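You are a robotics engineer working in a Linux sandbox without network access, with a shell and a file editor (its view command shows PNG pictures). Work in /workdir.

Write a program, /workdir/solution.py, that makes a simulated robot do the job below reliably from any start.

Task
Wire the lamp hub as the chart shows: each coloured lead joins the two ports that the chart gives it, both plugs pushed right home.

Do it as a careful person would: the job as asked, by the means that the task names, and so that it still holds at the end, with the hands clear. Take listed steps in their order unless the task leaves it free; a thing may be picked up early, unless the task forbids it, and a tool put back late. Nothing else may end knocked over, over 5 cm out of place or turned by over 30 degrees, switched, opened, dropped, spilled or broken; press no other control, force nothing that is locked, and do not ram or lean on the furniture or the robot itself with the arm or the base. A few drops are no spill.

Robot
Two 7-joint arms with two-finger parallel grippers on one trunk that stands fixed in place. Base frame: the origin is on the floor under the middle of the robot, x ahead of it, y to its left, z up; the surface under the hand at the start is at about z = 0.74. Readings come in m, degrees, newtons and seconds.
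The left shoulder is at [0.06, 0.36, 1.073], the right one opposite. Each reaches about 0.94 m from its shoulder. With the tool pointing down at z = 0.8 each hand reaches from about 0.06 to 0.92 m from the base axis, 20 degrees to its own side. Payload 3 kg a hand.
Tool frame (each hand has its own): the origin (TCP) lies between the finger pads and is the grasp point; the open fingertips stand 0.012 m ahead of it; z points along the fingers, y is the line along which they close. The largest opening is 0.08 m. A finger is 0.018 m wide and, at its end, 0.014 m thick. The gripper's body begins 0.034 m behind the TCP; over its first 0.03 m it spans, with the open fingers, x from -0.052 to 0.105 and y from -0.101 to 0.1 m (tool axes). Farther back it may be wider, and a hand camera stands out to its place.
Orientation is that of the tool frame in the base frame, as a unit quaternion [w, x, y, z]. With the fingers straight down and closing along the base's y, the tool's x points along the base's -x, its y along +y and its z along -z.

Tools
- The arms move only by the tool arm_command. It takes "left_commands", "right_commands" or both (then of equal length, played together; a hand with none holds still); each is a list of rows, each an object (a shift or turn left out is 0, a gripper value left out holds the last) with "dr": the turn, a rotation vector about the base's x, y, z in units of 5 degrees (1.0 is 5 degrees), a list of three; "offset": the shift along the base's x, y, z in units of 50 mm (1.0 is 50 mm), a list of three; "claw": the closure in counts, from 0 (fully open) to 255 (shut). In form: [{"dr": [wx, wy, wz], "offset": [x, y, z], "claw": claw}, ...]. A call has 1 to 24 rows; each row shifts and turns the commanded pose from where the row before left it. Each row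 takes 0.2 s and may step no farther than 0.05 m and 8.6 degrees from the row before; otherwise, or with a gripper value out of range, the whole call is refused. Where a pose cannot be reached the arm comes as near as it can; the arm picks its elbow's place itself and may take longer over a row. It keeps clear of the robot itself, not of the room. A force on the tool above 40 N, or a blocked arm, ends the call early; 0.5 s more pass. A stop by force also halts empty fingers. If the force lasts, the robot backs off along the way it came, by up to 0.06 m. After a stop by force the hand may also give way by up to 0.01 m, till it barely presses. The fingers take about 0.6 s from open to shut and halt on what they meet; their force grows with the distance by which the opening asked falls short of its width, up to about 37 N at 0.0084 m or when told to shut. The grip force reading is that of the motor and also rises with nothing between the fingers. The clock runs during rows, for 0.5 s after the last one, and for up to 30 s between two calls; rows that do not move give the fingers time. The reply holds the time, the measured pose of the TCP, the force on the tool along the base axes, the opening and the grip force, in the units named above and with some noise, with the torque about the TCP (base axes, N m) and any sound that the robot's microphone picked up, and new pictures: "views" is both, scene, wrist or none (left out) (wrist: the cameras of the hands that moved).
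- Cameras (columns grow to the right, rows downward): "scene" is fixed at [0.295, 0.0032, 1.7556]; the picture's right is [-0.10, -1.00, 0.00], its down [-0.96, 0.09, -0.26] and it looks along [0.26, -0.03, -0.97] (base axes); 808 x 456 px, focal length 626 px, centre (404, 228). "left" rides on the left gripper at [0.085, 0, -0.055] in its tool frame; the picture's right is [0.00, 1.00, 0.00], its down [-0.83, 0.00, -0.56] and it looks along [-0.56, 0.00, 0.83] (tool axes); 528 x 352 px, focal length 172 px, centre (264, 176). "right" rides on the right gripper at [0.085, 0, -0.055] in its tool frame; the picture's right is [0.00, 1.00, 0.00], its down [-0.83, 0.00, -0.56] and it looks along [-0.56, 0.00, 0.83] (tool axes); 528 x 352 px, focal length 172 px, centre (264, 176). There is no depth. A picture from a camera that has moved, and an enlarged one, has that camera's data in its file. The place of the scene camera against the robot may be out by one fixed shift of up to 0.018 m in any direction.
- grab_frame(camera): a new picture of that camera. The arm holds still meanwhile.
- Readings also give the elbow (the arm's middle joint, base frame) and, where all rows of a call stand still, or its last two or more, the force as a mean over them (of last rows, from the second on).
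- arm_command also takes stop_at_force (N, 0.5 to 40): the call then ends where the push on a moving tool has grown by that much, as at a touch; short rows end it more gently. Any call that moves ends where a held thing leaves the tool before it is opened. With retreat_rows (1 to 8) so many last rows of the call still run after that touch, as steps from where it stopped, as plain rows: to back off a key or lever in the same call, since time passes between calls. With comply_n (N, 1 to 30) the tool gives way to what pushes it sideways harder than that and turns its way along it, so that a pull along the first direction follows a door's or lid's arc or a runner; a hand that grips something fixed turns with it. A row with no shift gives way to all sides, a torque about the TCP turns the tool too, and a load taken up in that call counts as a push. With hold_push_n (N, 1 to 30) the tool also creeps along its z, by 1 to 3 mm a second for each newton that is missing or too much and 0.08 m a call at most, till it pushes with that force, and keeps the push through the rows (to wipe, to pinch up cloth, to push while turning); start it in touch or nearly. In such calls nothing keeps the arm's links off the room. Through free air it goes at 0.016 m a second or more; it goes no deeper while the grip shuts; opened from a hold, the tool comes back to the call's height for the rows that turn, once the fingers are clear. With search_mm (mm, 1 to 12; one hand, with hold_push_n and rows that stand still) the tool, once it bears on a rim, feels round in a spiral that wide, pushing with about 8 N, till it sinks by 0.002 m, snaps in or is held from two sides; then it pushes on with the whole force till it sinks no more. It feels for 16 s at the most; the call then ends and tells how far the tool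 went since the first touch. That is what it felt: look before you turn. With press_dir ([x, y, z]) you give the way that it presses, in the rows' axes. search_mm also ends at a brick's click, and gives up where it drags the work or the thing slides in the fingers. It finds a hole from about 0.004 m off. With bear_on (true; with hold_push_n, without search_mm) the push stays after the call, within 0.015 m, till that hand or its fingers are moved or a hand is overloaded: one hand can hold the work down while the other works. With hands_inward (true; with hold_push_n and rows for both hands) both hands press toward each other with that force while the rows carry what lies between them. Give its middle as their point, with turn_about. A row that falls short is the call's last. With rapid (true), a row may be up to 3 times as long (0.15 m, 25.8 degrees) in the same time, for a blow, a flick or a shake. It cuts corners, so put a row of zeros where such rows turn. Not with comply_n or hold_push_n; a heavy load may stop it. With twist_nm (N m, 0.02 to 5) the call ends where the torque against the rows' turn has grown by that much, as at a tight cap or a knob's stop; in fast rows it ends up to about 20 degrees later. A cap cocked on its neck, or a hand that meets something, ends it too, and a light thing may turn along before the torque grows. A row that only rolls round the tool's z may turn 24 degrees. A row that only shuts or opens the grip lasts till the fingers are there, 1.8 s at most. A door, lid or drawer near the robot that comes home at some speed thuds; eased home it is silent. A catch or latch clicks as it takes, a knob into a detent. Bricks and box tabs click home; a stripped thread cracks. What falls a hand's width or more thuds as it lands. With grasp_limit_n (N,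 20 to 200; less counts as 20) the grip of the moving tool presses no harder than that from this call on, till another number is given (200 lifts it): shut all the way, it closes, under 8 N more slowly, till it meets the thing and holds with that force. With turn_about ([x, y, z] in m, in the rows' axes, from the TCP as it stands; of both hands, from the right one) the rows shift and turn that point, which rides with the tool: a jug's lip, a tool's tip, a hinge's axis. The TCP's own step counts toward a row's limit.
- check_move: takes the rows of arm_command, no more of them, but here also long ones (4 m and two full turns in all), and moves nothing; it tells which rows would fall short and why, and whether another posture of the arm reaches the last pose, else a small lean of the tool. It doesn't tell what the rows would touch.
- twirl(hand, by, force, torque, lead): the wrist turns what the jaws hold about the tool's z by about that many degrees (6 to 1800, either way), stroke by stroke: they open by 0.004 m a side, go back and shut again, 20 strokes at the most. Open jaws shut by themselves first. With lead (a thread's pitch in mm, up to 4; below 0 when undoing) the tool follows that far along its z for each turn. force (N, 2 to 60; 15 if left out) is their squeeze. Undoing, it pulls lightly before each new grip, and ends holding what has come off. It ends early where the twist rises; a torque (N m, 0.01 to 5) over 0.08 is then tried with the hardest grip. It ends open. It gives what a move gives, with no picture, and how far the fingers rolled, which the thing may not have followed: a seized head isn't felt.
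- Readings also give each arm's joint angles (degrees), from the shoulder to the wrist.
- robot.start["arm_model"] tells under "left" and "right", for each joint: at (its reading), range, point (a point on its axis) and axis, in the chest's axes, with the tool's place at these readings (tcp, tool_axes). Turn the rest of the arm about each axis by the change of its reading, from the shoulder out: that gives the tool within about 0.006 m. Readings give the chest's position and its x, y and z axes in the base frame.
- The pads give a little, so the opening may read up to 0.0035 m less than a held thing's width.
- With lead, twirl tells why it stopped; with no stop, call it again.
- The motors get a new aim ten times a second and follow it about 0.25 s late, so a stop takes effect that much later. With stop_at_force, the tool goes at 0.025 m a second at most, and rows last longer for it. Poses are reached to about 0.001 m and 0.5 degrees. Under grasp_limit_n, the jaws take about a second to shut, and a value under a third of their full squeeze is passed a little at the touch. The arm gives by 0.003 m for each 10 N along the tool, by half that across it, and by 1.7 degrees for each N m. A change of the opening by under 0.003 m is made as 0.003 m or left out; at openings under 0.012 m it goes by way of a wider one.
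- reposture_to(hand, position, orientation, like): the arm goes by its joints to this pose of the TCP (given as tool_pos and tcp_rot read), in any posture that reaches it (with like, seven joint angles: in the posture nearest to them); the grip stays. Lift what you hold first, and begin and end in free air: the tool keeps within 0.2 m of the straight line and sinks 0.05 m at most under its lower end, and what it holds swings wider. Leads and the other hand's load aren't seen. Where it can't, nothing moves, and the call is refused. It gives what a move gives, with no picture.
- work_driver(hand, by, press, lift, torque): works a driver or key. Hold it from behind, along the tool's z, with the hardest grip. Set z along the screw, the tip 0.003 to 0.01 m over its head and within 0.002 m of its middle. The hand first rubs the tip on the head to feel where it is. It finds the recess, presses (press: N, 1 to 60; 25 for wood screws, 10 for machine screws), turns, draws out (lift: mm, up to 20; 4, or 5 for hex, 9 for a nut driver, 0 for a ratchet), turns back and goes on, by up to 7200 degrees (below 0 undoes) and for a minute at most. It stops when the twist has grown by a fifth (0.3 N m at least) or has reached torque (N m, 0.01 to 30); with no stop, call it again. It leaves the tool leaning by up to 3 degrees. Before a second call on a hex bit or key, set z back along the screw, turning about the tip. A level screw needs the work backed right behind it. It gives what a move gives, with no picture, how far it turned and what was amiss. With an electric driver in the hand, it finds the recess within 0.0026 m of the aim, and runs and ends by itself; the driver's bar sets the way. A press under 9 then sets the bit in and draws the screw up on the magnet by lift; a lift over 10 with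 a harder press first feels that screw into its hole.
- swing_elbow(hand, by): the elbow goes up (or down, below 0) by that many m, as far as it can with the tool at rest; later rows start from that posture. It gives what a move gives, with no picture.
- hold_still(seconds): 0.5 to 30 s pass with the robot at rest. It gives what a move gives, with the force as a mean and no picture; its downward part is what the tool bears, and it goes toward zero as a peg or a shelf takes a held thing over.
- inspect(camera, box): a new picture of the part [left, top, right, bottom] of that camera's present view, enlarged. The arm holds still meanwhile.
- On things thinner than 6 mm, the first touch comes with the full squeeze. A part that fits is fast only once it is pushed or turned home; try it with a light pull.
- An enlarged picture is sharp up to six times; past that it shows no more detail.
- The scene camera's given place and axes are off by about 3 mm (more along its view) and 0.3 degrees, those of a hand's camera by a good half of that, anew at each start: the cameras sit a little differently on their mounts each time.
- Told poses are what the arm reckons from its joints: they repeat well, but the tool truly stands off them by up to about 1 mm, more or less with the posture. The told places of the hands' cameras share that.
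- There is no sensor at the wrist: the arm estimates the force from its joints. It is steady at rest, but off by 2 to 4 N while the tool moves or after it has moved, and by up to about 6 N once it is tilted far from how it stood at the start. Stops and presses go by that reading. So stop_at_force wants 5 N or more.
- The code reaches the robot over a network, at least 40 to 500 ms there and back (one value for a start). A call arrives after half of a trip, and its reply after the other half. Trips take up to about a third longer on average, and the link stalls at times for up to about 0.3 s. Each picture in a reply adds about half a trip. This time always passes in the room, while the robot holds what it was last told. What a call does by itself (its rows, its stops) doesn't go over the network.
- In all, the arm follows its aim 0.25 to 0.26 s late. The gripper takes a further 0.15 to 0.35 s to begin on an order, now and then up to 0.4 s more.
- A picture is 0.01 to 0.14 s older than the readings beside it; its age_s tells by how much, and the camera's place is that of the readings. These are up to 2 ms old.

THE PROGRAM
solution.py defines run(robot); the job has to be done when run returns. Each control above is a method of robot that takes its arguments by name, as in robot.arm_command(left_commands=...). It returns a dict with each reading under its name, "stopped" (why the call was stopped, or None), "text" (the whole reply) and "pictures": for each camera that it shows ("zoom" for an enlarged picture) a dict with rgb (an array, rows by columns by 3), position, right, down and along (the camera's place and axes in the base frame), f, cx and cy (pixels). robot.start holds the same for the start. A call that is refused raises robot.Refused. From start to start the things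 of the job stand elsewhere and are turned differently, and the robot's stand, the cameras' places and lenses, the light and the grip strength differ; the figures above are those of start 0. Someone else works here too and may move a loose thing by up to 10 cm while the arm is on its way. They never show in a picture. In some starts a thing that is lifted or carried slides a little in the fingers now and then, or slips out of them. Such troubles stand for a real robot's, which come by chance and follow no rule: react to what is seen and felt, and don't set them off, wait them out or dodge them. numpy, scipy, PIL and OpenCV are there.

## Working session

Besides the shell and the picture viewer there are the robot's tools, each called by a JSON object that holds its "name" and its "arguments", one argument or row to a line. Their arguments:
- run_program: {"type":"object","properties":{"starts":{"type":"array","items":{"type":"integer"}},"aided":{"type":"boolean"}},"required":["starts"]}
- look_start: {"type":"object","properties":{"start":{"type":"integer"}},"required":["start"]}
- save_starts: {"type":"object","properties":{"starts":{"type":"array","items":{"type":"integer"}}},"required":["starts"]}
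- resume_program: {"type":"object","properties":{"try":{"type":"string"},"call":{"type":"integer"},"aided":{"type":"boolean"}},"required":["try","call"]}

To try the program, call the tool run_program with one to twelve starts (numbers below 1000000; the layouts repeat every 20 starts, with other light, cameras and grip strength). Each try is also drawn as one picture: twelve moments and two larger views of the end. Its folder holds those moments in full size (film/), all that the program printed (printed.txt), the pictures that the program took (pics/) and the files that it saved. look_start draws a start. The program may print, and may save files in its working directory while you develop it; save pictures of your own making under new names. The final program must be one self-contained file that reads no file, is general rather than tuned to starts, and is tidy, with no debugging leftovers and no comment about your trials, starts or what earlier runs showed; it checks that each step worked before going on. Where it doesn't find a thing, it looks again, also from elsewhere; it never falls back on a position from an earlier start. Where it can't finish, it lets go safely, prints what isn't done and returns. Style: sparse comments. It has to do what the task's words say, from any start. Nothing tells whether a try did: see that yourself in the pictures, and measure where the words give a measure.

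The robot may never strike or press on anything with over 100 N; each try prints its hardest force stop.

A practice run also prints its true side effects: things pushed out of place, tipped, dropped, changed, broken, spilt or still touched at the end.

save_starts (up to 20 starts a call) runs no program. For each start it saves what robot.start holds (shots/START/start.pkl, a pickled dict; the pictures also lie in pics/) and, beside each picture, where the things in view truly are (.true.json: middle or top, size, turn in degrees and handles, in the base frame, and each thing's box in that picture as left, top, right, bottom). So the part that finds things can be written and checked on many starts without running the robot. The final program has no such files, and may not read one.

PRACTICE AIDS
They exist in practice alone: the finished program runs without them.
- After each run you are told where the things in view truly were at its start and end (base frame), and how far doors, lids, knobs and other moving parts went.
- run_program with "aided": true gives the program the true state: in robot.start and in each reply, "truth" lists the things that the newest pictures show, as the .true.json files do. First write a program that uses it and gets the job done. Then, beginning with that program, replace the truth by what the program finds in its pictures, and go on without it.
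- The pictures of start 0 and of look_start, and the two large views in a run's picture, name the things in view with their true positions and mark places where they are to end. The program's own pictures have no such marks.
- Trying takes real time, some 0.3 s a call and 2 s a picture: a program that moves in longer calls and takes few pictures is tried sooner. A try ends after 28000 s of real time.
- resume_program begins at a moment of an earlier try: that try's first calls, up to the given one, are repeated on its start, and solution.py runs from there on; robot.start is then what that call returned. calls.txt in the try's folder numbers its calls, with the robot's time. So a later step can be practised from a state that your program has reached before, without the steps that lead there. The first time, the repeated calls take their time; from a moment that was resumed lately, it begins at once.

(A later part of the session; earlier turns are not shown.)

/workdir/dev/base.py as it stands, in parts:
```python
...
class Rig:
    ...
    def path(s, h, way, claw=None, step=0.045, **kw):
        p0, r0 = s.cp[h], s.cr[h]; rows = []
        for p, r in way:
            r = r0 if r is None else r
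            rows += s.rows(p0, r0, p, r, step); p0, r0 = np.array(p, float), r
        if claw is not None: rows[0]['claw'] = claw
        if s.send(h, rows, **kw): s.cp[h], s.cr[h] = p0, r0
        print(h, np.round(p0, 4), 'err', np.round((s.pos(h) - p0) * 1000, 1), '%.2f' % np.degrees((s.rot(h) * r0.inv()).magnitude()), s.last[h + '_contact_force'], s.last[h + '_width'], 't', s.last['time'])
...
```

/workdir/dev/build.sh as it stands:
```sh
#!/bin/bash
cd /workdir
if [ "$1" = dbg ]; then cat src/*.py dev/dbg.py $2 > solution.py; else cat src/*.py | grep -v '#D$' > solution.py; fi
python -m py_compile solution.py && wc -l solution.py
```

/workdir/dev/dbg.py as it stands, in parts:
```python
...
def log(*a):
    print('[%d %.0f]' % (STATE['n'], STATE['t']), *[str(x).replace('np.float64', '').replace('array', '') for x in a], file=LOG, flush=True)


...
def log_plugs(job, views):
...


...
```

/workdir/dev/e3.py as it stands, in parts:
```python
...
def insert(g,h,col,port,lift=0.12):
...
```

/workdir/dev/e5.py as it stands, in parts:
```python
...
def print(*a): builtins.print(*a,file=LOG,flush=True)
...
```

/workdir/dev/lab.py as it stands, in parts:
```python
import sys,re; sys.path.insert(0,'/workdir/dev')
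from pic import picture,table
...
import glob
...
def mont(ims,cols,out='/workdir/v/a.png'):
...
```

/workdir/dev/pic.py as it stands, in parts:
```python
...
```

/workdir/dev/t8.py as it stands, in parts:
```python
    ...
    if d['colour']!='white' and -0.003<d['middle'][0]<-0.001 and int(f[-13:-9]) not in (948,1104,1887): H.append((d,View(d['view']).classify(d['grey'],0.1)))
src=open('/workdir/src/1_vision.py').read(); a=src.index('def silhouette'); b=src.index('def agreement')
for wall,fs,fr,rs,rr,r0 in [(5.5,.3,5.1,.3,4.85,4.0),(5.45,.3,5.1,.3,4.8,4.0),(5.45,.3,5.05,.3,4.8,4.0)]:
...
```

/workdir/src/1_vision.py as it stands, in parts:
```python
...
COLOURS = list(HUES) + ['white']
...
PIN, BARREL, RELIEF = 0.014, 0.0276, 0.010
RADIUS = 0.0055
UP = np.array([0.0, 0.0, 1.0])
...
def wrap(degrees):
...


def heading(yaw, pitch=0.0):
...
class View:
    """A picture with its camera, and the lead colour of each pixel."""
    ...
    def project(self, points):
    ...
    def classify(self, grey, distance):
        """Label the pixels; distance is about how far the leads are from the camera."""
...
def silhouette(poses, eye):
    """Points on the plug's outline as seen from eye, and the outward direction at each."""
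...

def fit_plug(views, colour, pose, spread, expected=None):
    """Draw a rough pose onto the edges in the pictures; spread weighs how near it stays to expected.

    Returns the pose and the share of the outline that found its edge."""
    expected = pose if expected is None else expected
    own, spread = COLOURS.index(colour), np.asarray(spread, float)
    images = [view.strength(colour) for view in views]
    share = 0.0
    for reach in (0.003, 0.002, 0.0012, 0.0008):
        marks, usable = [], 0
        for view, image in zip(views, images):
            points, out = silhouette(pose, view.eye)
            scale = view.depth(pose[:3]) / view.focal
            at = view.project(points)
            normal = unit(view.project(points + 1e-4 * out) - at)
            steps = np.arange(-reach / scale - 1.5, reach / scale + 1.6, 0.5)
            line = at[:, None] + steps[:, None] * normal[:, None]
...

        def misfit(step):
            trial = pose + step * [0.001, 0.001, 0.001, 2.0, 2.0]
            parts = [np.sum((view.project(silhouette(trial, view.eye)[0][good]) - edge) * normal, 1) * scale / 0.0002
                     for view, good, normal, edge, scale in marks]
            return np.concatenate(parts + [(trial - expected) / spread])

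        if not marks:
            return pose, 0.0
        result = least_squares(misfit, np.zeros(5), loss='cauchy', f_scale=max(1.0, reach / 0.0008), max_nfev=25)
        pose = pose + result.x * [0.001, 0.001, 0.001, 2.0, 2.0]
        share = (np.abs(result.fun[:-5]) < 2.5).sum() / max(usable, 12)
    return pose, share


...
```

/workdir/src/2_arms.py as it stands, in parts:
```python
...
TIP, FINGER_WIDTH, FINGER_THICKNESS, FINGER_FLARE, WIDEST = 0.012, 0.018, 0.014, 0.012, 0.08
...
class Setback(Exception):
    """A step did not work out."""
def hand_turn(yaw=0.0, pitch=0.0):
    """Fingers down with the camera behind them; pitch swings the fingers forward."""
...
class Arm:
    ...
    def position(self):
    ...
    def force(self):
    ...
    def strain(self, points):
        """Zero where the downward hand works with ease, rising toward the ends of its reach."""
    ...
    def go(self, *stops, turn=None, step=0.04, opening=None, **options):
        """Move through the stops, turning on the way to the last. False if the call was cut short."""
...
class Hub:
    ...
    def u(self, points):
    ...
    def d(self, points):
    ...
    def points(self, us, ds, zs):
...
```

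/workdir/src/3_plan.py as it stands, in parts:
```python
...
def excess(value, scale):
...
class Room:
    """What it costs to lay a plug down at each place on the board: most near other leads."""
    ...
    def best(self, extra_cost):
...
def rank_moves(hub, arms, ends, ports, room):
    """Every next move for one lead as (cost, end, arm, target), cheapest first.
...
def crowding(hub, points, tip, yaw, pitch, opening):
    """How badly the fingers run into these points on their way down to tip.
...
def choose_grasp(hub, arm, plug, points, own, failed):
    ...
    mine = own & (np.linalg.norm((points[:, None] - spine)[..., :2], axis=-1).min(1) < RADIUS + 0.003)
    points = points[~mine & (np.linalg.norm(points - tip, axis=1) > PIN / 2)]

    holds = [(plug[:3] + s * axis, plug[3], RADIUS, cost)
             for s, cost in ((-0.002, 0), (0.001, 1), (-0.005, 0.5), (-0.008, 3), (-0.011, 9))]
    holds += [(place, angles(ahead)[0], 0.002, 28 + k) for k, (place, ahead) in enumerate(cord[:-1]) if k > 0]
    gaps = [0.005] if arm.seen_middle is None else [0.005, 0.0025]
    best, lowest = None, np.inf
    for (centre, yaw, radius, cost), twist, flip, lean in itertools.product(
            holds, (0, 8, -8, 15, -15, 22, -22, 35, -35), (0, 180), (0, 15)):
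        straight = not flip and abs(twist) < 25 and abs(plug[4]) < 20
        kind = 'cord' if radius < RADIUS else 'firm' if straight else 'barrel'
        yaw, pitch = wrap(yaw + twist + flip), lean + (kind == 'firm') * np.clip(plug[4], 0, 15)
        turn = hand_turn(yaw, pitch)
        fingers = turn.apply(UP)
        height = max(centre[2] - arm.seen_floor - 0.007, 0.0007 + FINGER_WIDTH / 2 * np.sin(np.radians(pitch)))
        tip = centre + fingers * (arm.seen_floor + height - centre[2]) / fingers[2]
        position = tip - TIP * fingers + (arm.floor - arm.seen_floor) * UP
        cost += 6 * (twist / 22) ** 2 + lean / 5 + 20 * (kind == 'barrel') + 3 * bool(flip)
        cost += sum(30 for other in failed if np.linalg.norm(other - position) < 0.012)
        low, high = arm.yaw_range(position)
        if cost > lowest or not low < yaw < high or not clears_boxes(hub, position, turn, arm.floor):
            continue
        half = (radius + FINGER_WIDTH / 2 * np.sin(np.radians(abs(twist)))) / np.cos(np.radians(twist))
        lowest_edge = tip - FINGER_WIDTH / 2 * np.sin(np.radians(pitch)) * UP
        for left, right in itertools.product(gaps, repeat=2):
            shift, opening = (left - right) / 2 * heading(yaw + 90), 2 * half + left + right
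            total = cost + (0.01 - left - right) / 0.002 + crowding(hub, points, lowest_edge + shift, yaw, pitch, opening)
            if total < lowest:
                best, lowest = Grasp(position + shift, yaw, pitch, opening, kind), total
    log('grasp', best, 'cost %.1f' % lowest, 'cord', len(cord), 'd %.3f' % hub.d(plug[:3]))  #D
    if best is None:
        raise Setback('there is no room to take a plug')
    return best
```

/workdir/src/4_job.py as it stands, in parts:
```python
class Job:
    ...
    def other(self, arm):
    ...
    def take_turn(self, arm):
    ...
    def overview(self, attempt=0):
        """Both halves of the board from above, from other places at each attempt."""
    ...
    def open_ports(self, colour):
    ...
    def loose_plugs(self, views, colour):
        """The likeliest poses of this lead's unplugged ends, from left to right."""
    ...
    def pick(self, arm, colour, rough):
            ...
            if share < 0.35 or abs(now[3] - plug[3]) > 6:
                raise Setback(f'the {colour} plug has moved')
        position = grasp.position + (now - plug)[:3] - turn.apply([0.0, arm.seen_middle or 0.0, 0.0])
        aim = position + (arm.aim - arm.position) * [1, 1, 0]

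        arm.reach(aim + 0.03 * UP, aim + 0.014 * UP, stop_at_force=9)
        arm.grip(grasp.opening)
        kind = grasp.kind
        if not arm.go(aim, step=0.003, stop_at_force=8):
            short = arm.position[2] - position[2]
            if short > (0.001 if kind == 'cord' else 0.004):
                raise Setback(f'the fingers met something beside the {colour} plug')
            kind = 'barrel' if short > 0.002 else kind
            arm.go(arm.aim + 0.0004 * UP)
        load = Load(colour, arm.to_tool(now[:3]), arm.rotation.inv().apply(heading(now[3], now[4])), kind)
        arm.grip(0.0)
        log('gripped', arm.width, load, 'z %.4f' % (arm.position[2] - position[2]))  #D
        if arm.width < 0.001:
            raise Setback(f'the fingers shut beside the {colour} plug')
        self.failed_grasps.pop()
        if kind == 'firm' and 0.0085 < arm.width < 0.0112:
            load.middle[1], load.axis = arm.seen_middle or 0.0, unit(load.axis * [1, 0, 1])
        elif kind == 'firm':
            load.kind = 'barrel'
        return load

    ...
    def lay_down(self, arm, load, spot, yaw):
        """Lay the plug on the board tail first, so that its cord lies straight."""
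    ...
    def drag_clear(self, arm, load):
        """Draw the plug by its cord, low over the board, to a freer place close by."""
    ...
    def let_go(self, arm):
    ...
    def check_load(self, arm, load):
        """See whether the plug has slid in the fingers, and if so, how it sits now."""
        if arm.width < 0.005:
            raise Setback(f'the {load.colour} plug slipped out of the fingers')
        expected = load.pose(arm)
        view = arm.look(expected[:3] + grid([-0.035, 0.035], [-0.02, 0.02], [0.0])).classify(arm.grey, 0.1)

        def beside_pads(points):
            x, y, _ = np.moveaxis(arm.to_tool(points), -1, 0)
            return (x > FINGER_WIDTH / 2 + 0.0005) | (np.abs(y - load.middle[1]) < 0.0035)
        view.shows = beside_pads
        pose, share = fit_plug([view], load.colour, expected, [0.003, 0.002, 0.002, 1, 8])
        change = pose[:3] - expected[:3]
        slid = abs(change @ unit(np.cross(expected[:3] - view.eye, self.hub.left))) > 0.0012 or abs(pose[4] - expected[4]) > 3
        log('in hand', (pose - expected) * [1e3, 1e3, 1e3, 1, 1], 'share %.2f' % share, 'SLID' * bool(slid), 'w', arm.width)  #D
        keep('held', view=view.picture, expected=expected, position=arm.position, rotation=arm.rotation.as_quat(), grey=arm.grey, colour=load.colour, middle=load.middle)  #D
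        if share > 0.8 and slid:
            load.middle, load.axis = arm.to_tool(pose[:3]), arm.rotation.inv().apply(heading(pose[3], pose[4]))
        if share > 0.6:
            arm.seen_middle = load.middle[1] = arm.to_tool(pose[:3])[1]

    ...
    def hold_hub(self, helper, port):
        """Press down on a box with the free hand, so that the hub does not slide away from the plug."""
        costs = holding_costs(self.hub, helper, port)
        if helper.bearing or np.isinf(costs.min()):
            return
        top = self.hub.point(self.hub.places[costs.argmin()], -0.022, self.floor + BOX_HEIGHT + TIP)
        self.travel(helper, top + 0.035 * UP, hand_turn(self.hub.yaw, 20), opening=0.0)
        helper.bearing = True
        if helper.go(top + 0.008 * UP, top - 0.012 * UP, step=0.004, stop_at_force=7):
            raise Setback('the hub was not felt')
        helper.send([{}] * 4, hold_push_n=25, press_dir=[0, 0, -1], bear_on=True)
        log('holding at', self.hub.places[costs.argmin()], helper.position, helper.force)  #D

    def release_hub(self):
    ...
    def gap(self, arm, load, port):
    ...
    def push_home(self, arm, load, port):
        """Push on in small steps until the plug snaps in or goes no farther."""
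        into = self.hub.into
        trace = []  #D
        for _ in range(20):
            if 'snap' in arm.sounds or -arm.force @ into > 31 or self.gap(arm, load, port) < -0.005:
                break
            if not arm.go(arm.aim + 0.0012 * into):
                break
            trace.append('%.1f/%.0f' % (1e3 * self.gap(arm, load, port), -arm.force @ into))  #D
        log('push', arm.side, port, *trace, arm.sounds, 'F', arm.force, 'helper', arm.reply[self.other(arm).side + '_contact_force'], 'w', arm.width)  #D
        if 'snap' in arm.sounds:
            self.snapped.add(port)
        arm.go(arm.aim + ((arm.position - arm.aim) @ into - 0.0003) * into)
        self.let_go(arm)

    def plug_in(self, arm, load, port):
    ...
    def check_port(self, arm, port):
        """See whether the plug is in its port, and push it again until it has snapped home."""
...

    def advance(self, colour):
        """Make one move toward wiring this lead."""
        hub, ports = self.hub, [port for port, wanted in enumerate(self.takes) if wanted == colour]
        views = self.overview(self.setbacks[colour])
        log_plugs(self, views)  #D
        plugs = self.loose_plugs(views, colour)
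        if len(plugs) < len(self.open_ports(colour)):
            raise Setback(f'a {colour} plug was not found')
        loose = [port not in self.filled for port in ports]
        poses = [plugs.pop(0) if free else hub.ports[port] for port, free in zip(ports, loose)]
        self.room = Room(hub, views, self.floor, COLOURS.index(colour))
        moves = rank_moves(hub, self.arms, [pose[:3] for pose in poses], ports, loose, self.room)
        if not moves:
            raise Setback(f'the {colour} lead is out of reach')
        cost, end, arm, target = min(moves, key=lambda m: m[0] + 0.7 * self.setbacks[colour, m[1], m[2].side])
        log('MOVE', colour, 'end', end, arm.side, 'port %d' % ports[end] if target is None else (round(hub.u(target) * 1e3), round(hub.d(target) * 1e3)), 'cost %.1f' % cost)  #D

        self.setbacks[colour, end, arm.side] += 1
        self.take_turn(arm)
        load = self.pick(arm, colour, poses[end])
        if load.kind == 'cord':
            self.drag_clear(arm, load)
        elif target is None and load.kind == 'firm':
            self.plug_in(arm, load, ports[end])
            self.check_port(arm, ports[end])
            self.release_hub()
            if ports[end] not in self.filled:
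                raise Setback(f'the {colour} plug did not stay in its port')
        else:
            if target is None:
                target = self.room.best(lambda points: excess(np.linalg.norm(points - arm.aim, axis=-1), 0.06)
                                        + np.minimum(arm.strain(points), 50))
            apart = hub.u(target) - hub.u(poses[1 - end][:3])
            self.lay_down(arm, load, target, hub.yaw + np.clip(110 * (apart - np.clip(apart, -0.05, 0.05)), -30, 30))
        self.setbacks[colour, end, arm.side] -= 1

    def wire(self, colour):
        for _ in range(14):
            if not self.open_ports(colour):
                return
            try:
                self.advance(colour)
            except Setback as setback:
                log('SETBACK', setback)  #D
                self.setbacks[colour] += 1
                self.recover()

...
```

```bash
cd /workdir && python - <<'E'
def sub(p, old, new):
    s=open(p).read(); assert s.count(old)==1, (p, old, s.count(old)); open(p,'w').write(s.replace(old,new))
P='src/3_plan.py'
sub(P,'''    for (centre, yaw, radius, cost), twist, flip, lean in itertools.product(
            holds, (0, 8, -8, 15, -15, 22, -22, 35, -35), (0, 180), (0, 15)):
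        straight = not flip and abs(twist) < 25 and abs(plug[4]) < 20
        kind = 'cord' if radius < RADIUS else 'firm' if straight else 'barrel'
        yaw, pitch = wrap(yaw + twist + flip), lean + (kind == 'firm') * np.clip(plug[4], 0, 15)
        turn = hand_turn(yaw, pitch)
        fingers = turn.apply(UP)
        height = max(centre[2] - arm.seen_floor - 0.007, 0.0007 + FINGER_WIDTH / 2 * np.sin(np.radians(pitch)))
        tip = centre + fingers * (arm.seen_floor + height - centre[2]) / fingers[2]
''','''    raised = points[points[:, 2] > arm.seen_floor + 0.007]
    for (centre, yaw, radius, cost), twist, flip, (lean, above_cords) in itertools.product(
            holds, (0, 8, -8, 15, -15, 22, -22, 35, -35), (0, 180), ((0, False), (15, False), (0, True))):
        if above_cords and radius < RADIUS:
            continue
        rise, least = centre[2] - arm.seen_floor, 0.0038 if above_cords else 0.0014 if radius == RADIUS else 0.001
        fit = not flip and abs(twist) < 25 and abs(plug[4]) < 20 and rise - least > 0.003
        kind = 'cord' if radius < RADIUS else 'firm' if fit else 'barrel'
        yaw, pitch = wrap(yaw + twist + flip), lean + (kind == 'firm') * np.clip(plug[4], 0, 15)
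        turn = hand_turn(yaw, pitch)
        fingers = turn.apply(UP)
        height = max(rise - 0.007, least + FINGER_WIDTH / 2 * np.sin(np.radians(pitch)))
        tip = centre + fingers * (height - rise) / fingers[2]
''')
sub(P,"20 * (kind == 'barrel') + 3 * bool(flip)","18 * (kind == 'barrel') + 3 * (bool(flip) + above_cords)")
sub(P,'''            total = cost + (0.01 - left - right) / 0.002 + crowding(hub, points, lowest_edge + shift, yaw, pitch, opening)
''','''            total = cost + (0.01 - left - right) / 0.002
            total += crowding(hub, raised if above_cords else points, lowest_edge + shift, yaw, pitch, opening)
''')
J='src/4_job.py'
sub(J,'''        if not arm.go(aim, step=0.003, stop_at_force=8):
            short = arm.position[2] - position[2]
            if short > (0.001 if kind == 'cord' else 0.004):
                raise Setback(f'the fingers met something beside the {colour} plug')
            kind = 'barrel' if short > 0.002 else kind
            arm.go(arm.aim + 0.0004 * UP)
''','''        if not arm.go(aim, step=0.0025, stop_at_force=10):
            short = arm.position[2] - position[2]
            hold = now[2] - arm.seen_floor - (arm.position[2] - TIP - arm.floor)
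            if short > 0.001 and (kind == 'cord' or hold < 0.0007):
                raise Setback(f'the fingers met something beside the {colour} plug')
            kind = 'barrel' if short > 0.001 and hold < 0.003 else kind
            arm.go(arm.aim + 0.0004 * UP)
''')
sub(J,'''        if arm.width < 0.001:
            raise Setback(f'the fingers shut beside the {colour} plug')
        self.failed_grasps.pop()
        if kind == 'firm' and 0.0085 < arm.width < 0.0112:
''','''        if not 0.001 < arm.width < 0.0125:
            self.let_go(arm)
            raise Setback(f'the fingers did not shut on the {colour} plug alone')
        self.failed_grasps.pop()
        if kind == 'firm' and arm.width > 0.0085:
''')
sub(J,'''        if helper.go(top + 0.008 * UP, top - 0.012 * UP, step=0.004, stop_at_force=7):
''','''        helper.go(top + 0.008 * UP)
        if helper.go(top - 0.012 * UP, step=0.002, stop_at_force=7):
''')
sub(J,'''        """Push on in small steps until the plug snaps in or goes no farther."""
''','''        """Push on in small steps, yielding to side loads, until the plug snaps in or goes no farther."""
''')
sub(J,'''            if not arm.go(arm.aim + 0.0012 * into):
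                break
            trace.append('%.1f/%.0f' % (1e3 * self.gap(arm, load, port), -arm.force @ into))  #D
''','''            aside = np.clip(0.00018 * (arm.force - arm.force @ into * into), -0.0007, 0.0007)
            if not arm.go(arm.aim + 0.0012 * into + aside):
                break
            trace.append('%.1f/%.0f,%.0f,%.0f' % (1e3 * self.gap(arm, load, port), -arm.force @ into, arm.force[1], arm.force[2]))  #D
''')
sub(J,'''        log('push', arm.side, port, *trace, arm.sounds, 'F', arm.force, 'helper', arm.reply[self.other(arm).side + '_contact_force'], 'w', arm.width)  #D
''','''        log('push', arm.side, port, *trace, arm.sounds, 'w', arm.width)  #D
''')
s=open(J).read()
a=s.index('    def advance'); b=s.index('    def wire(')
s=s[:a]+'''    def advance(self, colour):
        """Make one move toward wiring this lead."""
        hub, ports = self.hub, self.open_ports(colour)
        views = self.overview(self.setbacks[colour])
        log_plugs(self, views)  #D
        plugs = self.loose_plugs(views, colour)
        if len(plugs) < len(ports):
            raise Setback(f'a {colour} plug was not found')
        ends = [pose[:3] for pose in plugs] + [hub.ports[port] for port in self.filled if self.takes[port] == colour]
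        self.room = Room(hub, views, self.floor, COLOURS.index(colour))
        moves = rank_moves(hub, self.arms, ends, ports, self.room)
        if not moves:
            raise Setback(f'the {colour} lead is out of reach')
        cost, end, arm, target = min(moves, key=lambda m: m[0] + 0.7 * self.setbacks[colour, m[1], m[2].side])
        log('MOVE', colour, (round(hub.u(ends[end]) * 1e3), round(hub.d(ends[end]) * 1e3), round(plugs[end][3])), arm.side, 'port %d' % target if np.isscalar(target) else (round(hub.u(target) * 1e3), round(hub.d(target) * 1e3)), 'cost %.1f' % cost)  #D

        self.setbacks[colour, end, arm.side] += 1
        self.take_turn(arm)
        load = self.pick(arm, colour, plugs[end])
        if load.kind == 'cord':
            self.drag_clear(arm, load)
        elif np.isscalar(target) and load.kind == 'firm':
            self.plug_in(arm, load, target)
            self.check_port(arm, target)
            self.release_hub()
            if target not in self.filled:
                raise Setback(f'the {colour} plug did not stay in its port')
        else:
            if np.isscalar(target):
                target = self.room.best(lambda points: excess(np.linalg.norm(points - arm.aim, axis=-1), 0.1)
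                                        + np.minimum(arm.strain(points), 50))
            apart = hub.u(target) - hub.u(ends[1 - end])
            self.lay_down(arm, load, target, hub.yaw + np.clip(110 * (apart - np.clip(apart, -0.05, 0.05)), -30, 30))
        self.setbacks[colour, end, arm.side] -= 1

'''+s[b:]
s=s.replace('''        self.room = Room(hub, views, self.floor, COLOURS.index(colour))
''','''        self.room = Room(hub, views, self.floor, COLOURS.index(colour))
''')
open(J,'w').write(s)
V='src/1_vision.py'
sub(V,'''        def misfit(step):
            trial = pose + step * [0.001, 0.001, 0.001, 2.0, 2.0]
            parts = [np.sum((view.project(silhouette(trial, view.eye)[0][good]) - edge) * normal, 1) * scale / 0.0002
                     for view, good, normal, edge, scale in marks]
            return np.concatenate(parts + [(trial - expected) / spread])

        if not marks:
            return pose, 0.0
        result = least_squares(misfit, np.zeros(5), loss='cauchy', f_scale=max(1.0, reach / 0.0008), max_nfev=25)
        pose = pose + result.x * [0.001, 0.001, 0.001, 2.0, 2.0]
        share = (np.abs(result.fun[:-5]) < 2.5).sum() / max(usable, 12)
    return pose, share
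''','''        def misses(trial):
            return np.concatenate([np.sum((view.project(silhouette(trial, view.eye)[0][good]) - edge) * normal, 1) * scale
                                   for view, good, normal, edge, scale in marks])

        def misfit(step):
            trial = pose + step * units
            miss = misses(trial) / (reach / 4)
            return np.r_[reach / 0.0008 * np.sign(miss) * np.sqrt(np.log1p(miss ** 2)), (trial - expected) / spread]

        if not marks:
            return pose, 0.0
        pose = pose + least_squares(misfit, np.zeros(5), max_nfev=25).x * units
        share = (np.abs(misses(pose)) < 0.0005).sum() / max(usable, 12)
    return pose, share
''')
sub(V,'''    share = 0.0
    for reach''','''    units, share = np.array([0.001, 0.001, 0.001, 2.0, 2.0]), 0.0
    for reach''')
sub(V,'''def fit_plug(views, colour, pose, spread, expected=None):
    """Draw a rough pose onto the edges in the pictures; spread weighs how near it stays to expected.

    Returns the pose and the share of the outline that found its edge."""
    expected = pose if expected is None else expected
    own, spread = COLOURS.index(colour), np.asarray(spread, float)
''','''def fit_plug(views, colour, expected, spread):
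    """Draw the expected pose onto the edges in the pictures; spread weighs how near it stays.

    Returns the pose and the share of the outline that found its edge."""
    own, pose = COLOURS.index(colour), expected
''')
E
cat dev/t6.py; cat dev/t5.py
```

```text
import sys,pickle,glob; sys.path.insert(0,'/workdir/dev')
from lab import *
np.set_printoptions(precision=1)
ims=[]
for f in sorted(glob.glob('/workdir/runs/008_*/k*_held.pkl')):
    d=pickle.load(open(f,'rb')); v=View(d['view']).classify(d['grey'],0.1); R=Rotation.from_quat(d['rotation']); e=d['expected']
    def shows(p):
        x,y,_=np.moveaxis((p-d['position'])@R.as_matrix(),-1,0)
        return (x>FINGER_WIDTH/2+0.0005)|(np.abs(y-d['middle'][1])<0.0035)
    v.shows=shows
    p,s=fit_plug([v],d['colour'],e,[0.003,0.002,0.002,1,8])
    ax=R.inv().apply(heading(p[3],p[4])); ax0=R.inv().apply(heading(e[3],e[4]))
    print(f[-22:-9],d['colour'][:3],(p-e)[:3]*1e3,'pitch in tool: fit %.1f expected %.1f'%(np.degrees(np.arcsin(ax[2])),np.degrees(np.arcsin(ax0[2]))),'share %.2f'%s,'mid',d['middle']*1e3)
    im=v.rgb.astype(np.uint8).copy(); pts=silhouette(p,v.eye)[0]
    for q,ok in zip(v.project(pts),shows(pts)): cv2.circle(im,tuple(int(round(a)) for a in q),2,(0,255,255) if ok else (255,0,255),-1)
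    ims.append(im[:,154:374])
mont(ims[:16],8)
import pickle,glob,sys,numpy as np
from PIL import Image,ImageDraw
fs=sum([sorted(glob.glob('/workdir/runs/'+r+'/k*_held.pkl')) for r in sys.argv[1:]],[])
M=Image.new('RGB',(8*220,352*((len(fs)+7)//8)))
for k,f in enumerate(fs):
    d=pickle.load(open(f,'rb')); im=Image.fromarray(d['view']['rgb'][:,154:374]); ImageDraw.Draw(im).text((2,2),f[-22:-9],fill=(255,255,0)); M.paste(im,(k%8*220,k//8*352))
M.save('/workdir/v/b.png')
```

```bash
cd /workdir && sed -i 's/008_\*/009_*/' dev/t6.py && python dev/t6.py && python dev/t10.py 2>&1 | cut -c1-200
```

```text
tart100/k0260 yel [-0.2  0.5  0.1] pitch in tool: fit 3.6 expected 4.8 share 1.00 mid [-1.9  0.   6. ]
tart101/k0118 yel [ 0.2 -1.   0.1] pitch in tool: fit 1.1 expected 0.1 share 1.00 mid [-1.5  0.   6.9]
tart101/k0160 yel [-0.1 -0.3 -0.5] pitch in tool: fit 0.0 expected -0.1 share 1.00 mid [-2.2 -1.   7. ]
tart101/k0165 yel [ 0.1  0.2 -0.3] pitch in tool: fit -0.1 expected -0.1 share 1.00 mid [-2.2 -1.3  7. ]
tart101/k0207 whi [ 0.4 -0.1  0.3] pitch in tool: fit -1.0 expected -0.2 share 0.43 mid [-2.5  0.  12. ]
tart101/k0243 whi [ 0.7 -0.  -0.5] pitch in tool: fit -0.3 expected 0.0 share 0.94 mid [-1.6  0.  11.7]
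tart102/k0308 yel [-0.  -1.1 -0.5] pitch in tool: fit -0.2 expected 0.1 share 1.00 mid [-2.2  0.   8.2]
tart103/k0070 yel [-0.3  0.7  1.2] pitch in tool: fit -0.1 expected 0.0 share 1.00 mid [-2.3  0.   7.8]
tart103/k0110 yel [ 1.1 -0.1 -1.1] pitch in tool: fit -5.4 expected -0.4 share 0.67 mid [-2.   0.7  8.2]
tart103/k0115 yel [1.3 0.8 0.5] pitch in tool: fit 2.8 expected -0.4 share 0.92 mid [-2.   0.2  8.2]
tart103/k0179 whi [-0.8  2.2  0.7] pitch in tool: fit -0.1 expected 0.2 share 0.57 mid [-2.3  0.   3.7]
tart103/k0184 whi [-1.   2.4  0.7] pitch in tool: fit -0.2 expected 0.2 share 0.67 mid [-2.3  0.   3.7]
tart103/k0229 whi [ 0.  -0.2 -0.1] pitch in tool: fit -2.5 expected 0.0 share 0.62 mid [-1.5  2.4  3.5]
tart103/k0299 red [-0.9  0.   0.3] pitch in tool: fit 0.0 expected -0.1 share 1.00 mid [-2.1  2.2  4.2]
yellow [ 0.6666 -0.0389  0.7531  0.0308 -1.4671]
grasp Grasp(position=array([ 0.6646, -0.0389,  0.7637]), yaw=np.float64(0.0308323664046668), pitch=np.float64(0.0), opening=np.float64(0.021), kind='firm') cost 0.0 cord 10 d 0.060
   1.0s
yellow [ 0.5905  0.0895  0.7533 27.8319 -1.1405]
grasp Grasp(position=array([0.5888, 0.0886, 0.7661]), yaw=np.float64(27.83188039033675), pitch=np.float64(0.0), opening=np.float64(0.021), kind='barrel') cost 21.0 cord 10 d 0.136
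   0.9s
green [ 0.6806  0.1762  0.7527  5.4774 -1.5703]
grasp Grasp(position=array([0.6698, 0.1739, 0.7637]), yaw=np.float64(5.477370321370216), pitch=np.float64(0.0), opening=np.float64(0.0185), kind='firm') cost 10.5 cord 9 d 0.046
   0.5s
orange [ 0.6715  0.2959  0.7528 10.3071 -1.2487]
grasp Grasp(position=array([0.6014, 0.2786, 0.7633]), yaw=np.float64(17.815795364989725), pitch=np.float64(0.0), opening=np.float64(0.014000000000000002), kind='cord') cost 35.0 cord 9 d 0.055
   0.5s
orange [  0.6118   0.0969   0.7701   9.2784 -51.4298]
grasp Grasp(position=array([0.6051, 0.0958, 0.7864]), yaw=np.float64(-25.721615260028557), pitch=np.float64(0.0), opening=np.float64(0.03603225616415079), kind='barrel') cost 57.2 cord 2 d 0.115
   1.1s
white [ 0.6675 -0.1482  0.7539 -5.5794 -0.0009]
grasp Grasp(position=array([ 0.6207, -0.1439,  0.7633]), yaw=np.float64(-6.401552486022496), pitch=np.float64(0.0), opening=np.float64(0.014000000000000002), kind='cord') cost 31.0 cord 6 d 0.059
   0.7s
purple [  0.6021  -0.1597   0.754  -45.6809  -4.9339]
grasp Grasp(position=array([ 0.5986, -0.1562,  0.7661]), yaw=np.float64(-45.68087358299033), pitch=np.float64(0.0), opening=np.float64(0.021), kind='firm') cost 8.5 cord 14 d 0.125
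   0.6s
```

View /workdir/v/a.png

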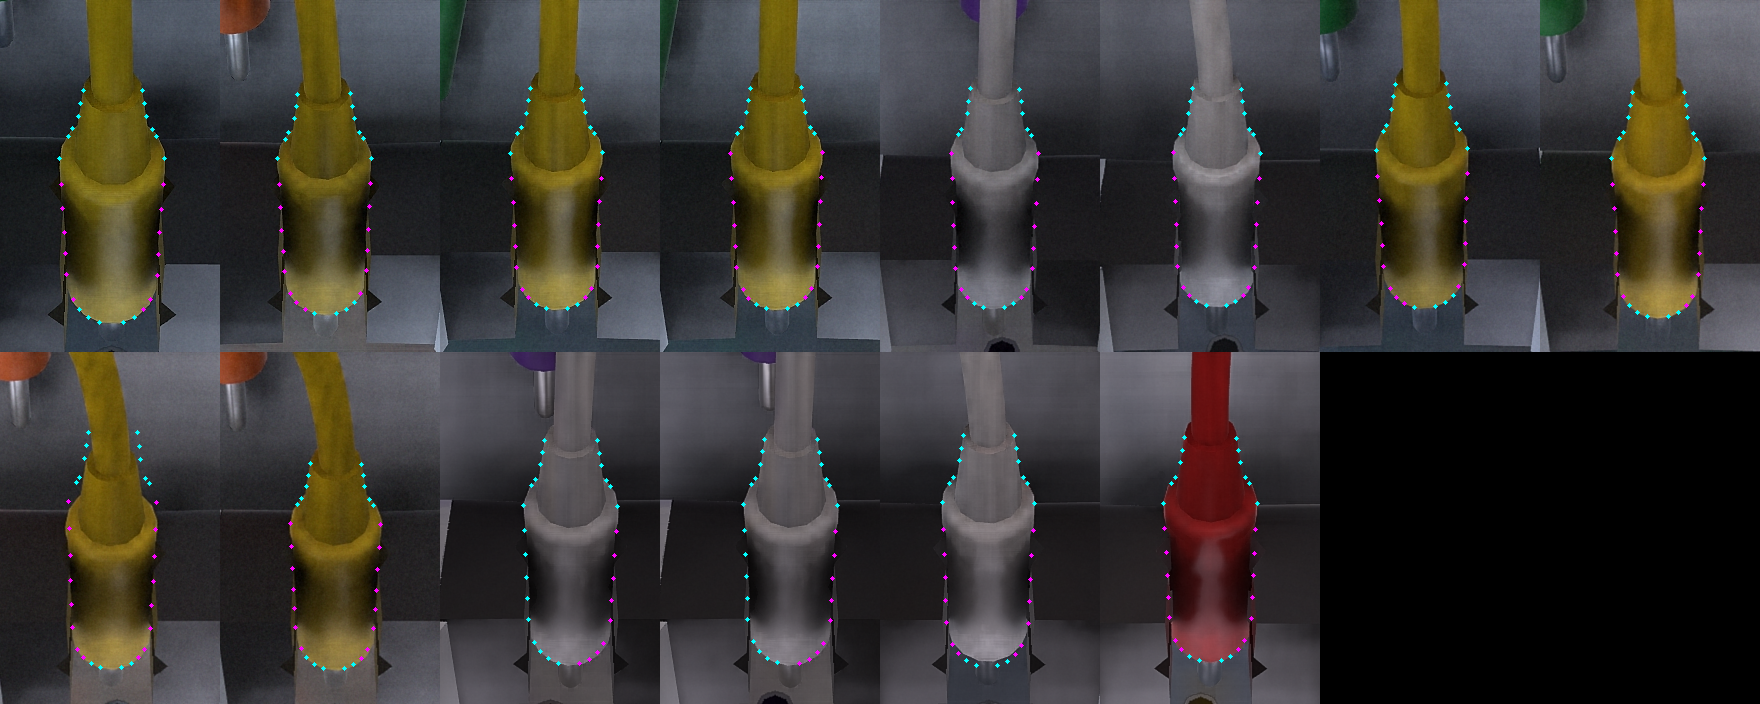

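```bash
cd /workdir && cat > dev/t6.py <<'E'
import sys,pickle,glob; sys.path.insert(0,'/workdir/dev')
from lab import *
np.set_printoptions(precision=1)
ims=[]
for f in sum([sorted(glob.glob('/workdir/runs/%s/k*_held.pkl'%a)) for a in sys.argv[1:]],[]):
    d=pickle.load(open(f,'rb')); v=View(d['view']).classify(d['grey'],0.1); R=Rotation.from_quat(d['rotation']); e=d['expected']
    v.labels[:]=COLOURS.index(d['colour'])
    def shows(p):
        x,y,_=np.moveaxis((p-d['position'])@R.as_matrix(),-1,0)
        return (x>FINGER_WIDTH/2+0.0005)|(np.abs(y-d['middle'][1])<0.0035)
    v.shows=shows
    fits=[fit_plug([v],d['colour'],e+[0,0,0,0,t],[0.003,0.002,0.001,1,8]) for t in (0,10,-10,20,-20)]
    p,s=max(fits,key=lambda f:f[1]-0.004*abs(f[0][4]-e[4]))
    print(f[-22:-9],d['colour'][:3],(p-e)[:3]*1e3,' '.join('%.1f/%.2f'%(q[4]-e[4],t) for q,t in fits))
    im=v.rgb.astype(np.uint8).copy(); pts=silhouette(p,v.eye)[0]
    for q,ok in zip(v.project(pts),shows(pts)): cv2.circle(im,tuple(int(round(a)) for a in q),2,(0,255,255) if ok else (255,0,255),-1)
    q=v.project(p[:3]+(BARREL/2+PIN)*heading(p[3],p[4])); cv2.circle(im,tuple(int(round(a)) for a in q),3,(0,255,0),-1)
    ims.append(im[:,154:374])
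mont(ims[:16],8)
E
python dev/t6.py '009_*'
```

```text
tart100/k0260 yel [-0.4  0.5  0.1] 1.5/1.00 13.9/0.33 1.3/1.00 24.0/0.17 1.1/1.00
tart101/k0118 yel [ 0.6 -1.  -0.1] -0.8/1.00 -1.2/1.00 -1.1/1.00 13.5/0.53 -1.3/1.00
tart101/k0160 yel [-0.3 -0.2 -0.3] -0.3/1.00 0.8/1.00 -0.5/1.00 25.0/0.25 -0.7/1.00
tart101/k0165 yel [ 0.   0.2 -0.2] -0.0/1.00 1.3/0.93 -0.2/1.00 24.8/0.17 -0.6/1.00
tart101/k0207 whi [ 0.6 -0.2  0.4] 0.9/0.83 3.3/0.57 -0.3/1.00 11.1/0.56 -19.6/0.56
tart101/k0243 whi [ 0.3 -0.  -0.2] 0.2/1.00 0.7/0.86 -0.1/1.00 7.3/0.69 -0.3/1.00
tart102/k0308 yel [-0.3 -1.1 -0.3] 0.3/1.00 0.6/1.00 -0.0/1.00 23.9/0.50 -0.2/1.00
tart103/k0070 yel [-0.2  0.7  1.1] 0.8/1.00 6.8/0.59 0.6/1.00 4.1/0.83 0.2/1.00
tart103/k0110 yel [ 1.3 -0.2  0.4] 5.4/0.75 8.1/0.44 -3.3/1.00 27.9/0.85 -3.7/1.00
tart103/k0115 yel [1.1 0.8 0.6] -3.2/1.00 -1.4/0.92 -3.3/1.00 21.8/0.69 -3.4/1.00
tart103/k0179 whi [-0.7  2.2  0.6] 0.5/0.95 0.7/0.95 0.3/0.95 2.8/0.84 -20.4/0.83
tart103/k0184 whi [-0.9  2.4  0.8] 0.5/0.95 0.7/0.95 0.2/0.95 2.2/0.90 -19.5/0.79
tart103/k0229 whi [-0.5 -0.1  0. ] 0.3/0.94 1.8/0.79 0.1/0.94 26.7/0.17 -0.4/1.00
tart103/k0299 red [-0.9 -0.   0.2] -0.0/1.00 9.9/0.83 -0.4/1.00 25.0/0.25 -0.4/1.00
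```

View /workdir/v/a.png

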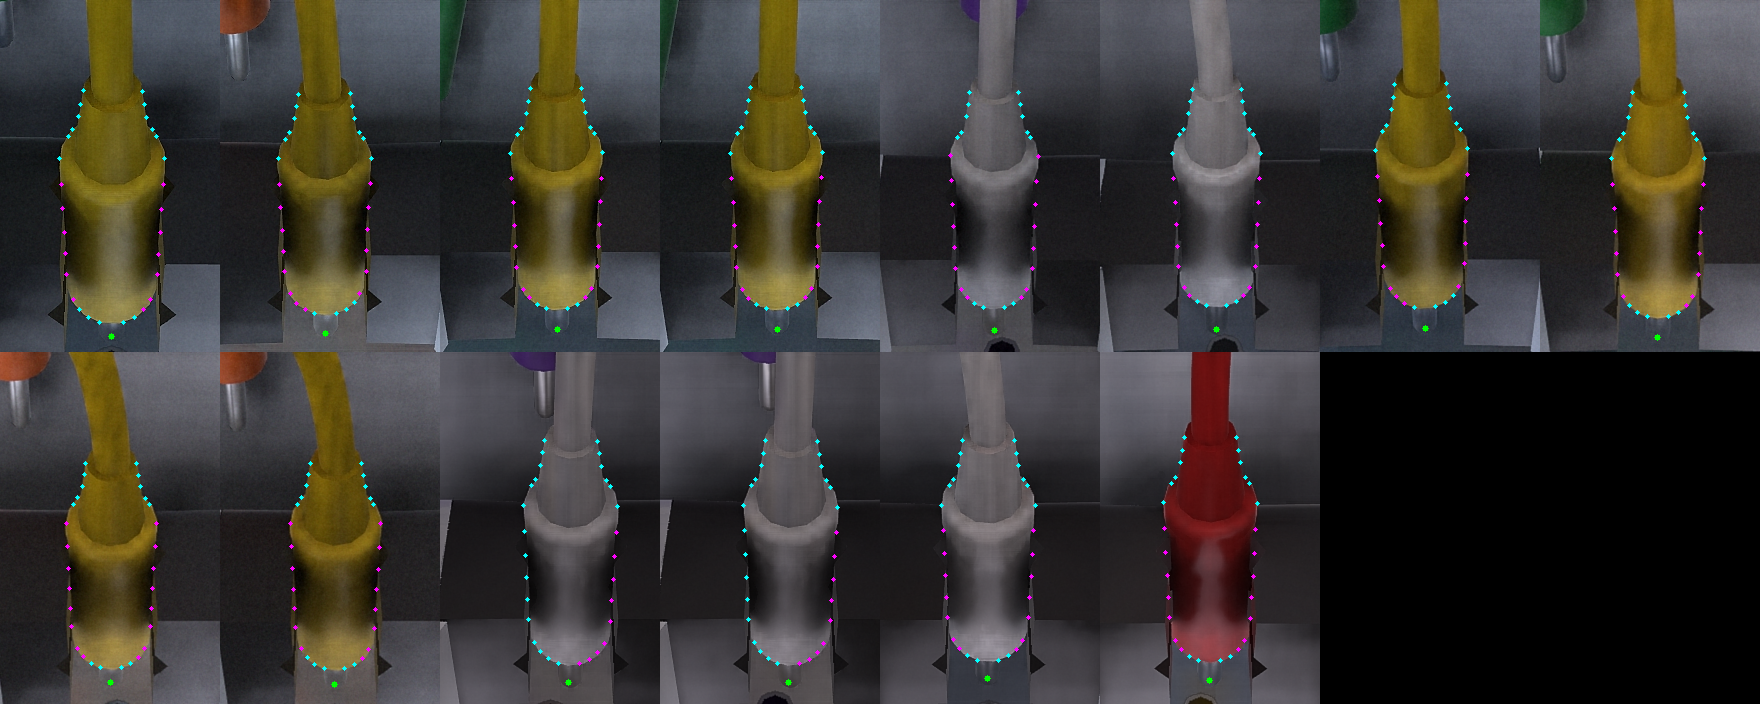

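```bash
cd /workdir && cat > dev/ed.py <<'E'
def sub(p, old, new):
    p='/workdir/src/'+{'V':'1_vision.py','A':'2_arms.py','P':'3_plan.py','J':'4_job.py'}[p]
    s=open(p).read(); assert s.count(old)==1, (p, old, s.count(old)); open(p,'w').write(s.replace(old,new))
def between(p, start, end, new):
    p='/workdir/src/'+{'V':'1_vision.py','A':'2_arms.py','P':'3_plan.py','J':'4_job.py'}[p]
    s=open(p).read(); assert s.count(start)==1,(start,s.count(start)); a=s.index(start); b=s.index(end,a+1) if end else len(s); open(p,'w').write(s[:a]+new+s[b:])
E
cd dev && python - <<'E'
from ed import *
sub('V','''def fit_plug(views, colour, expected, spread):
    """Draw the expected pose onto the edges in the pictures; spread weighs how near it stays.

    Returns the pose and the share of the outline that found its edge."""
    own, pose = COLOURS.index(colour), expected
''','''def fit_plug(views, colour, expected, spread, offset=0.0):
    """Draw the outline onto the edges in the pictures, from offset beside the expected pose.

    Spread weighs how near it stays. Returns the pose and the share of the outline that found its edge."""
    own, pose = COLOURS.index(colour), expected + offset
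''')
sub('J','''        view.shows = beside_pads
        pose, share = fit_plug([view], load.colour, expected, [0.003, 0.002, 0.002, 1, 8])
''','''        view.shows, view.labels[:] = beside_pads, COLOURS.index(load.colour)
        fits = [fit_plug([view], load.colour, expected, [0.003, 0.002, 0.001, 1, 8], np.r_[slide * self.hub.into, 0, tilt])
                for slide in (0, 0.003, -0.003, 0.007, -0.007) for tilt in (0, -10, 10)]
        pose, share = max(fits, key=lambda fit: fit[1] - np.abs(fit[0] - expected) @ [20, 20, 20, 0.005, 0.005])
''')
E
cd .. && python - <<'E'
s=open('dev/t6.py').read()
s=s.replace("fits=[fit_plug([v],d['colour'],e+[0,0,0,0,t],[0.003,0.002,0.001,1,8]) for t in (0,10,-10,20,-20)]","fits=[fit_plug([v],d['colour'],e,[0.003,0.002,0.001,1,8],np.r_[sl,0,0,0,t]) for sl in (0,.003,-.003,.007,-.007) for t in (0,-10,10)]")
s=s.replace("key=lambda f:f[1]-0.004*abs(f[0][4]-e[4])","key=lambda f:f[1]-np.abs(f[0]-e)@[20,20,20,.005,.005]")
s=s.replace("(p-e)[:3]*1e3,' '.join('%.1f/%.2f'%(q[4]-e[4],t) for q,t in fits)","(p-e)*[1e3,1e3,1e3,1,1],'%.2f'%s,sum(t>0.9 for q,t in fits)")
open('dev/t6.py','w').write(s)
E
time python dev/t6.py '009_*'; sed -i 's/^TIME_CAP = .*/TIME_CAP = 2200/' dev/dbg.py; dev/build.sh dbg
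```

```text
tart100/k0260 yel [-0.1  0.5 -0.  -0.2  1.3] 1.00 11
tart101/k0118 yel [ 0.3 -1.   0.  -0.1 -0.8] 1.00 12
tart101/k0160 yel [-0.3 -0.2 -0.3 -0.1 -0.3] 1.00 12
tart101/k0165 yel [-0.   0.2 -0.2 -0.2  0. ] 1.00 11
tart101/k0207 whi [ 0.6 -0.2  0.3  0.1  0.1] 1.00 7
tart101/k0243 whi [ 0.2 -0.  -0.1  0.1 -0.1] 1.00 11
tart102/k0308 yel [-0.2 -1.1 -0.4  0.3  0.2] 1.00 15
tart103/k0070 yel [0.2 0.7 0.8 0.  0.7] 1.00 8
tart103/k0110 yel [ 1.2 -0.1  0.4  0.  -3.2] 1.00 2
tart103/k0115 yel [ 1.2  0.9  0.6 -0.1 -2.9] 1.00 12
tart103/k0179 whi [ 0.4  2.2 -0.  -0.1  1.1] 0.95 13
tart103/k0184 whi [-0.   2.4  0.3 -0.3  0.3] 0.95 12
tart103/k0229 whi [-0.2 -0.2 -0.2  0.   0.1] 1.00 10
tart103/k0299 red [-0.7 -0.   0.1  0.2  0.1] 1.00 11
1312 solution.py
real	0m12.201s
user	0m12.235s
sys	0m0.106s
```

```bash
cd /workdir && sed -i 's/abs(pose\[4\] - expected\[4\]) > 3/abs(pose[4] - expected[4]) > 2/' src/4_job.py && dev/build.sh dbg
```

```text
1312 solution.py
```

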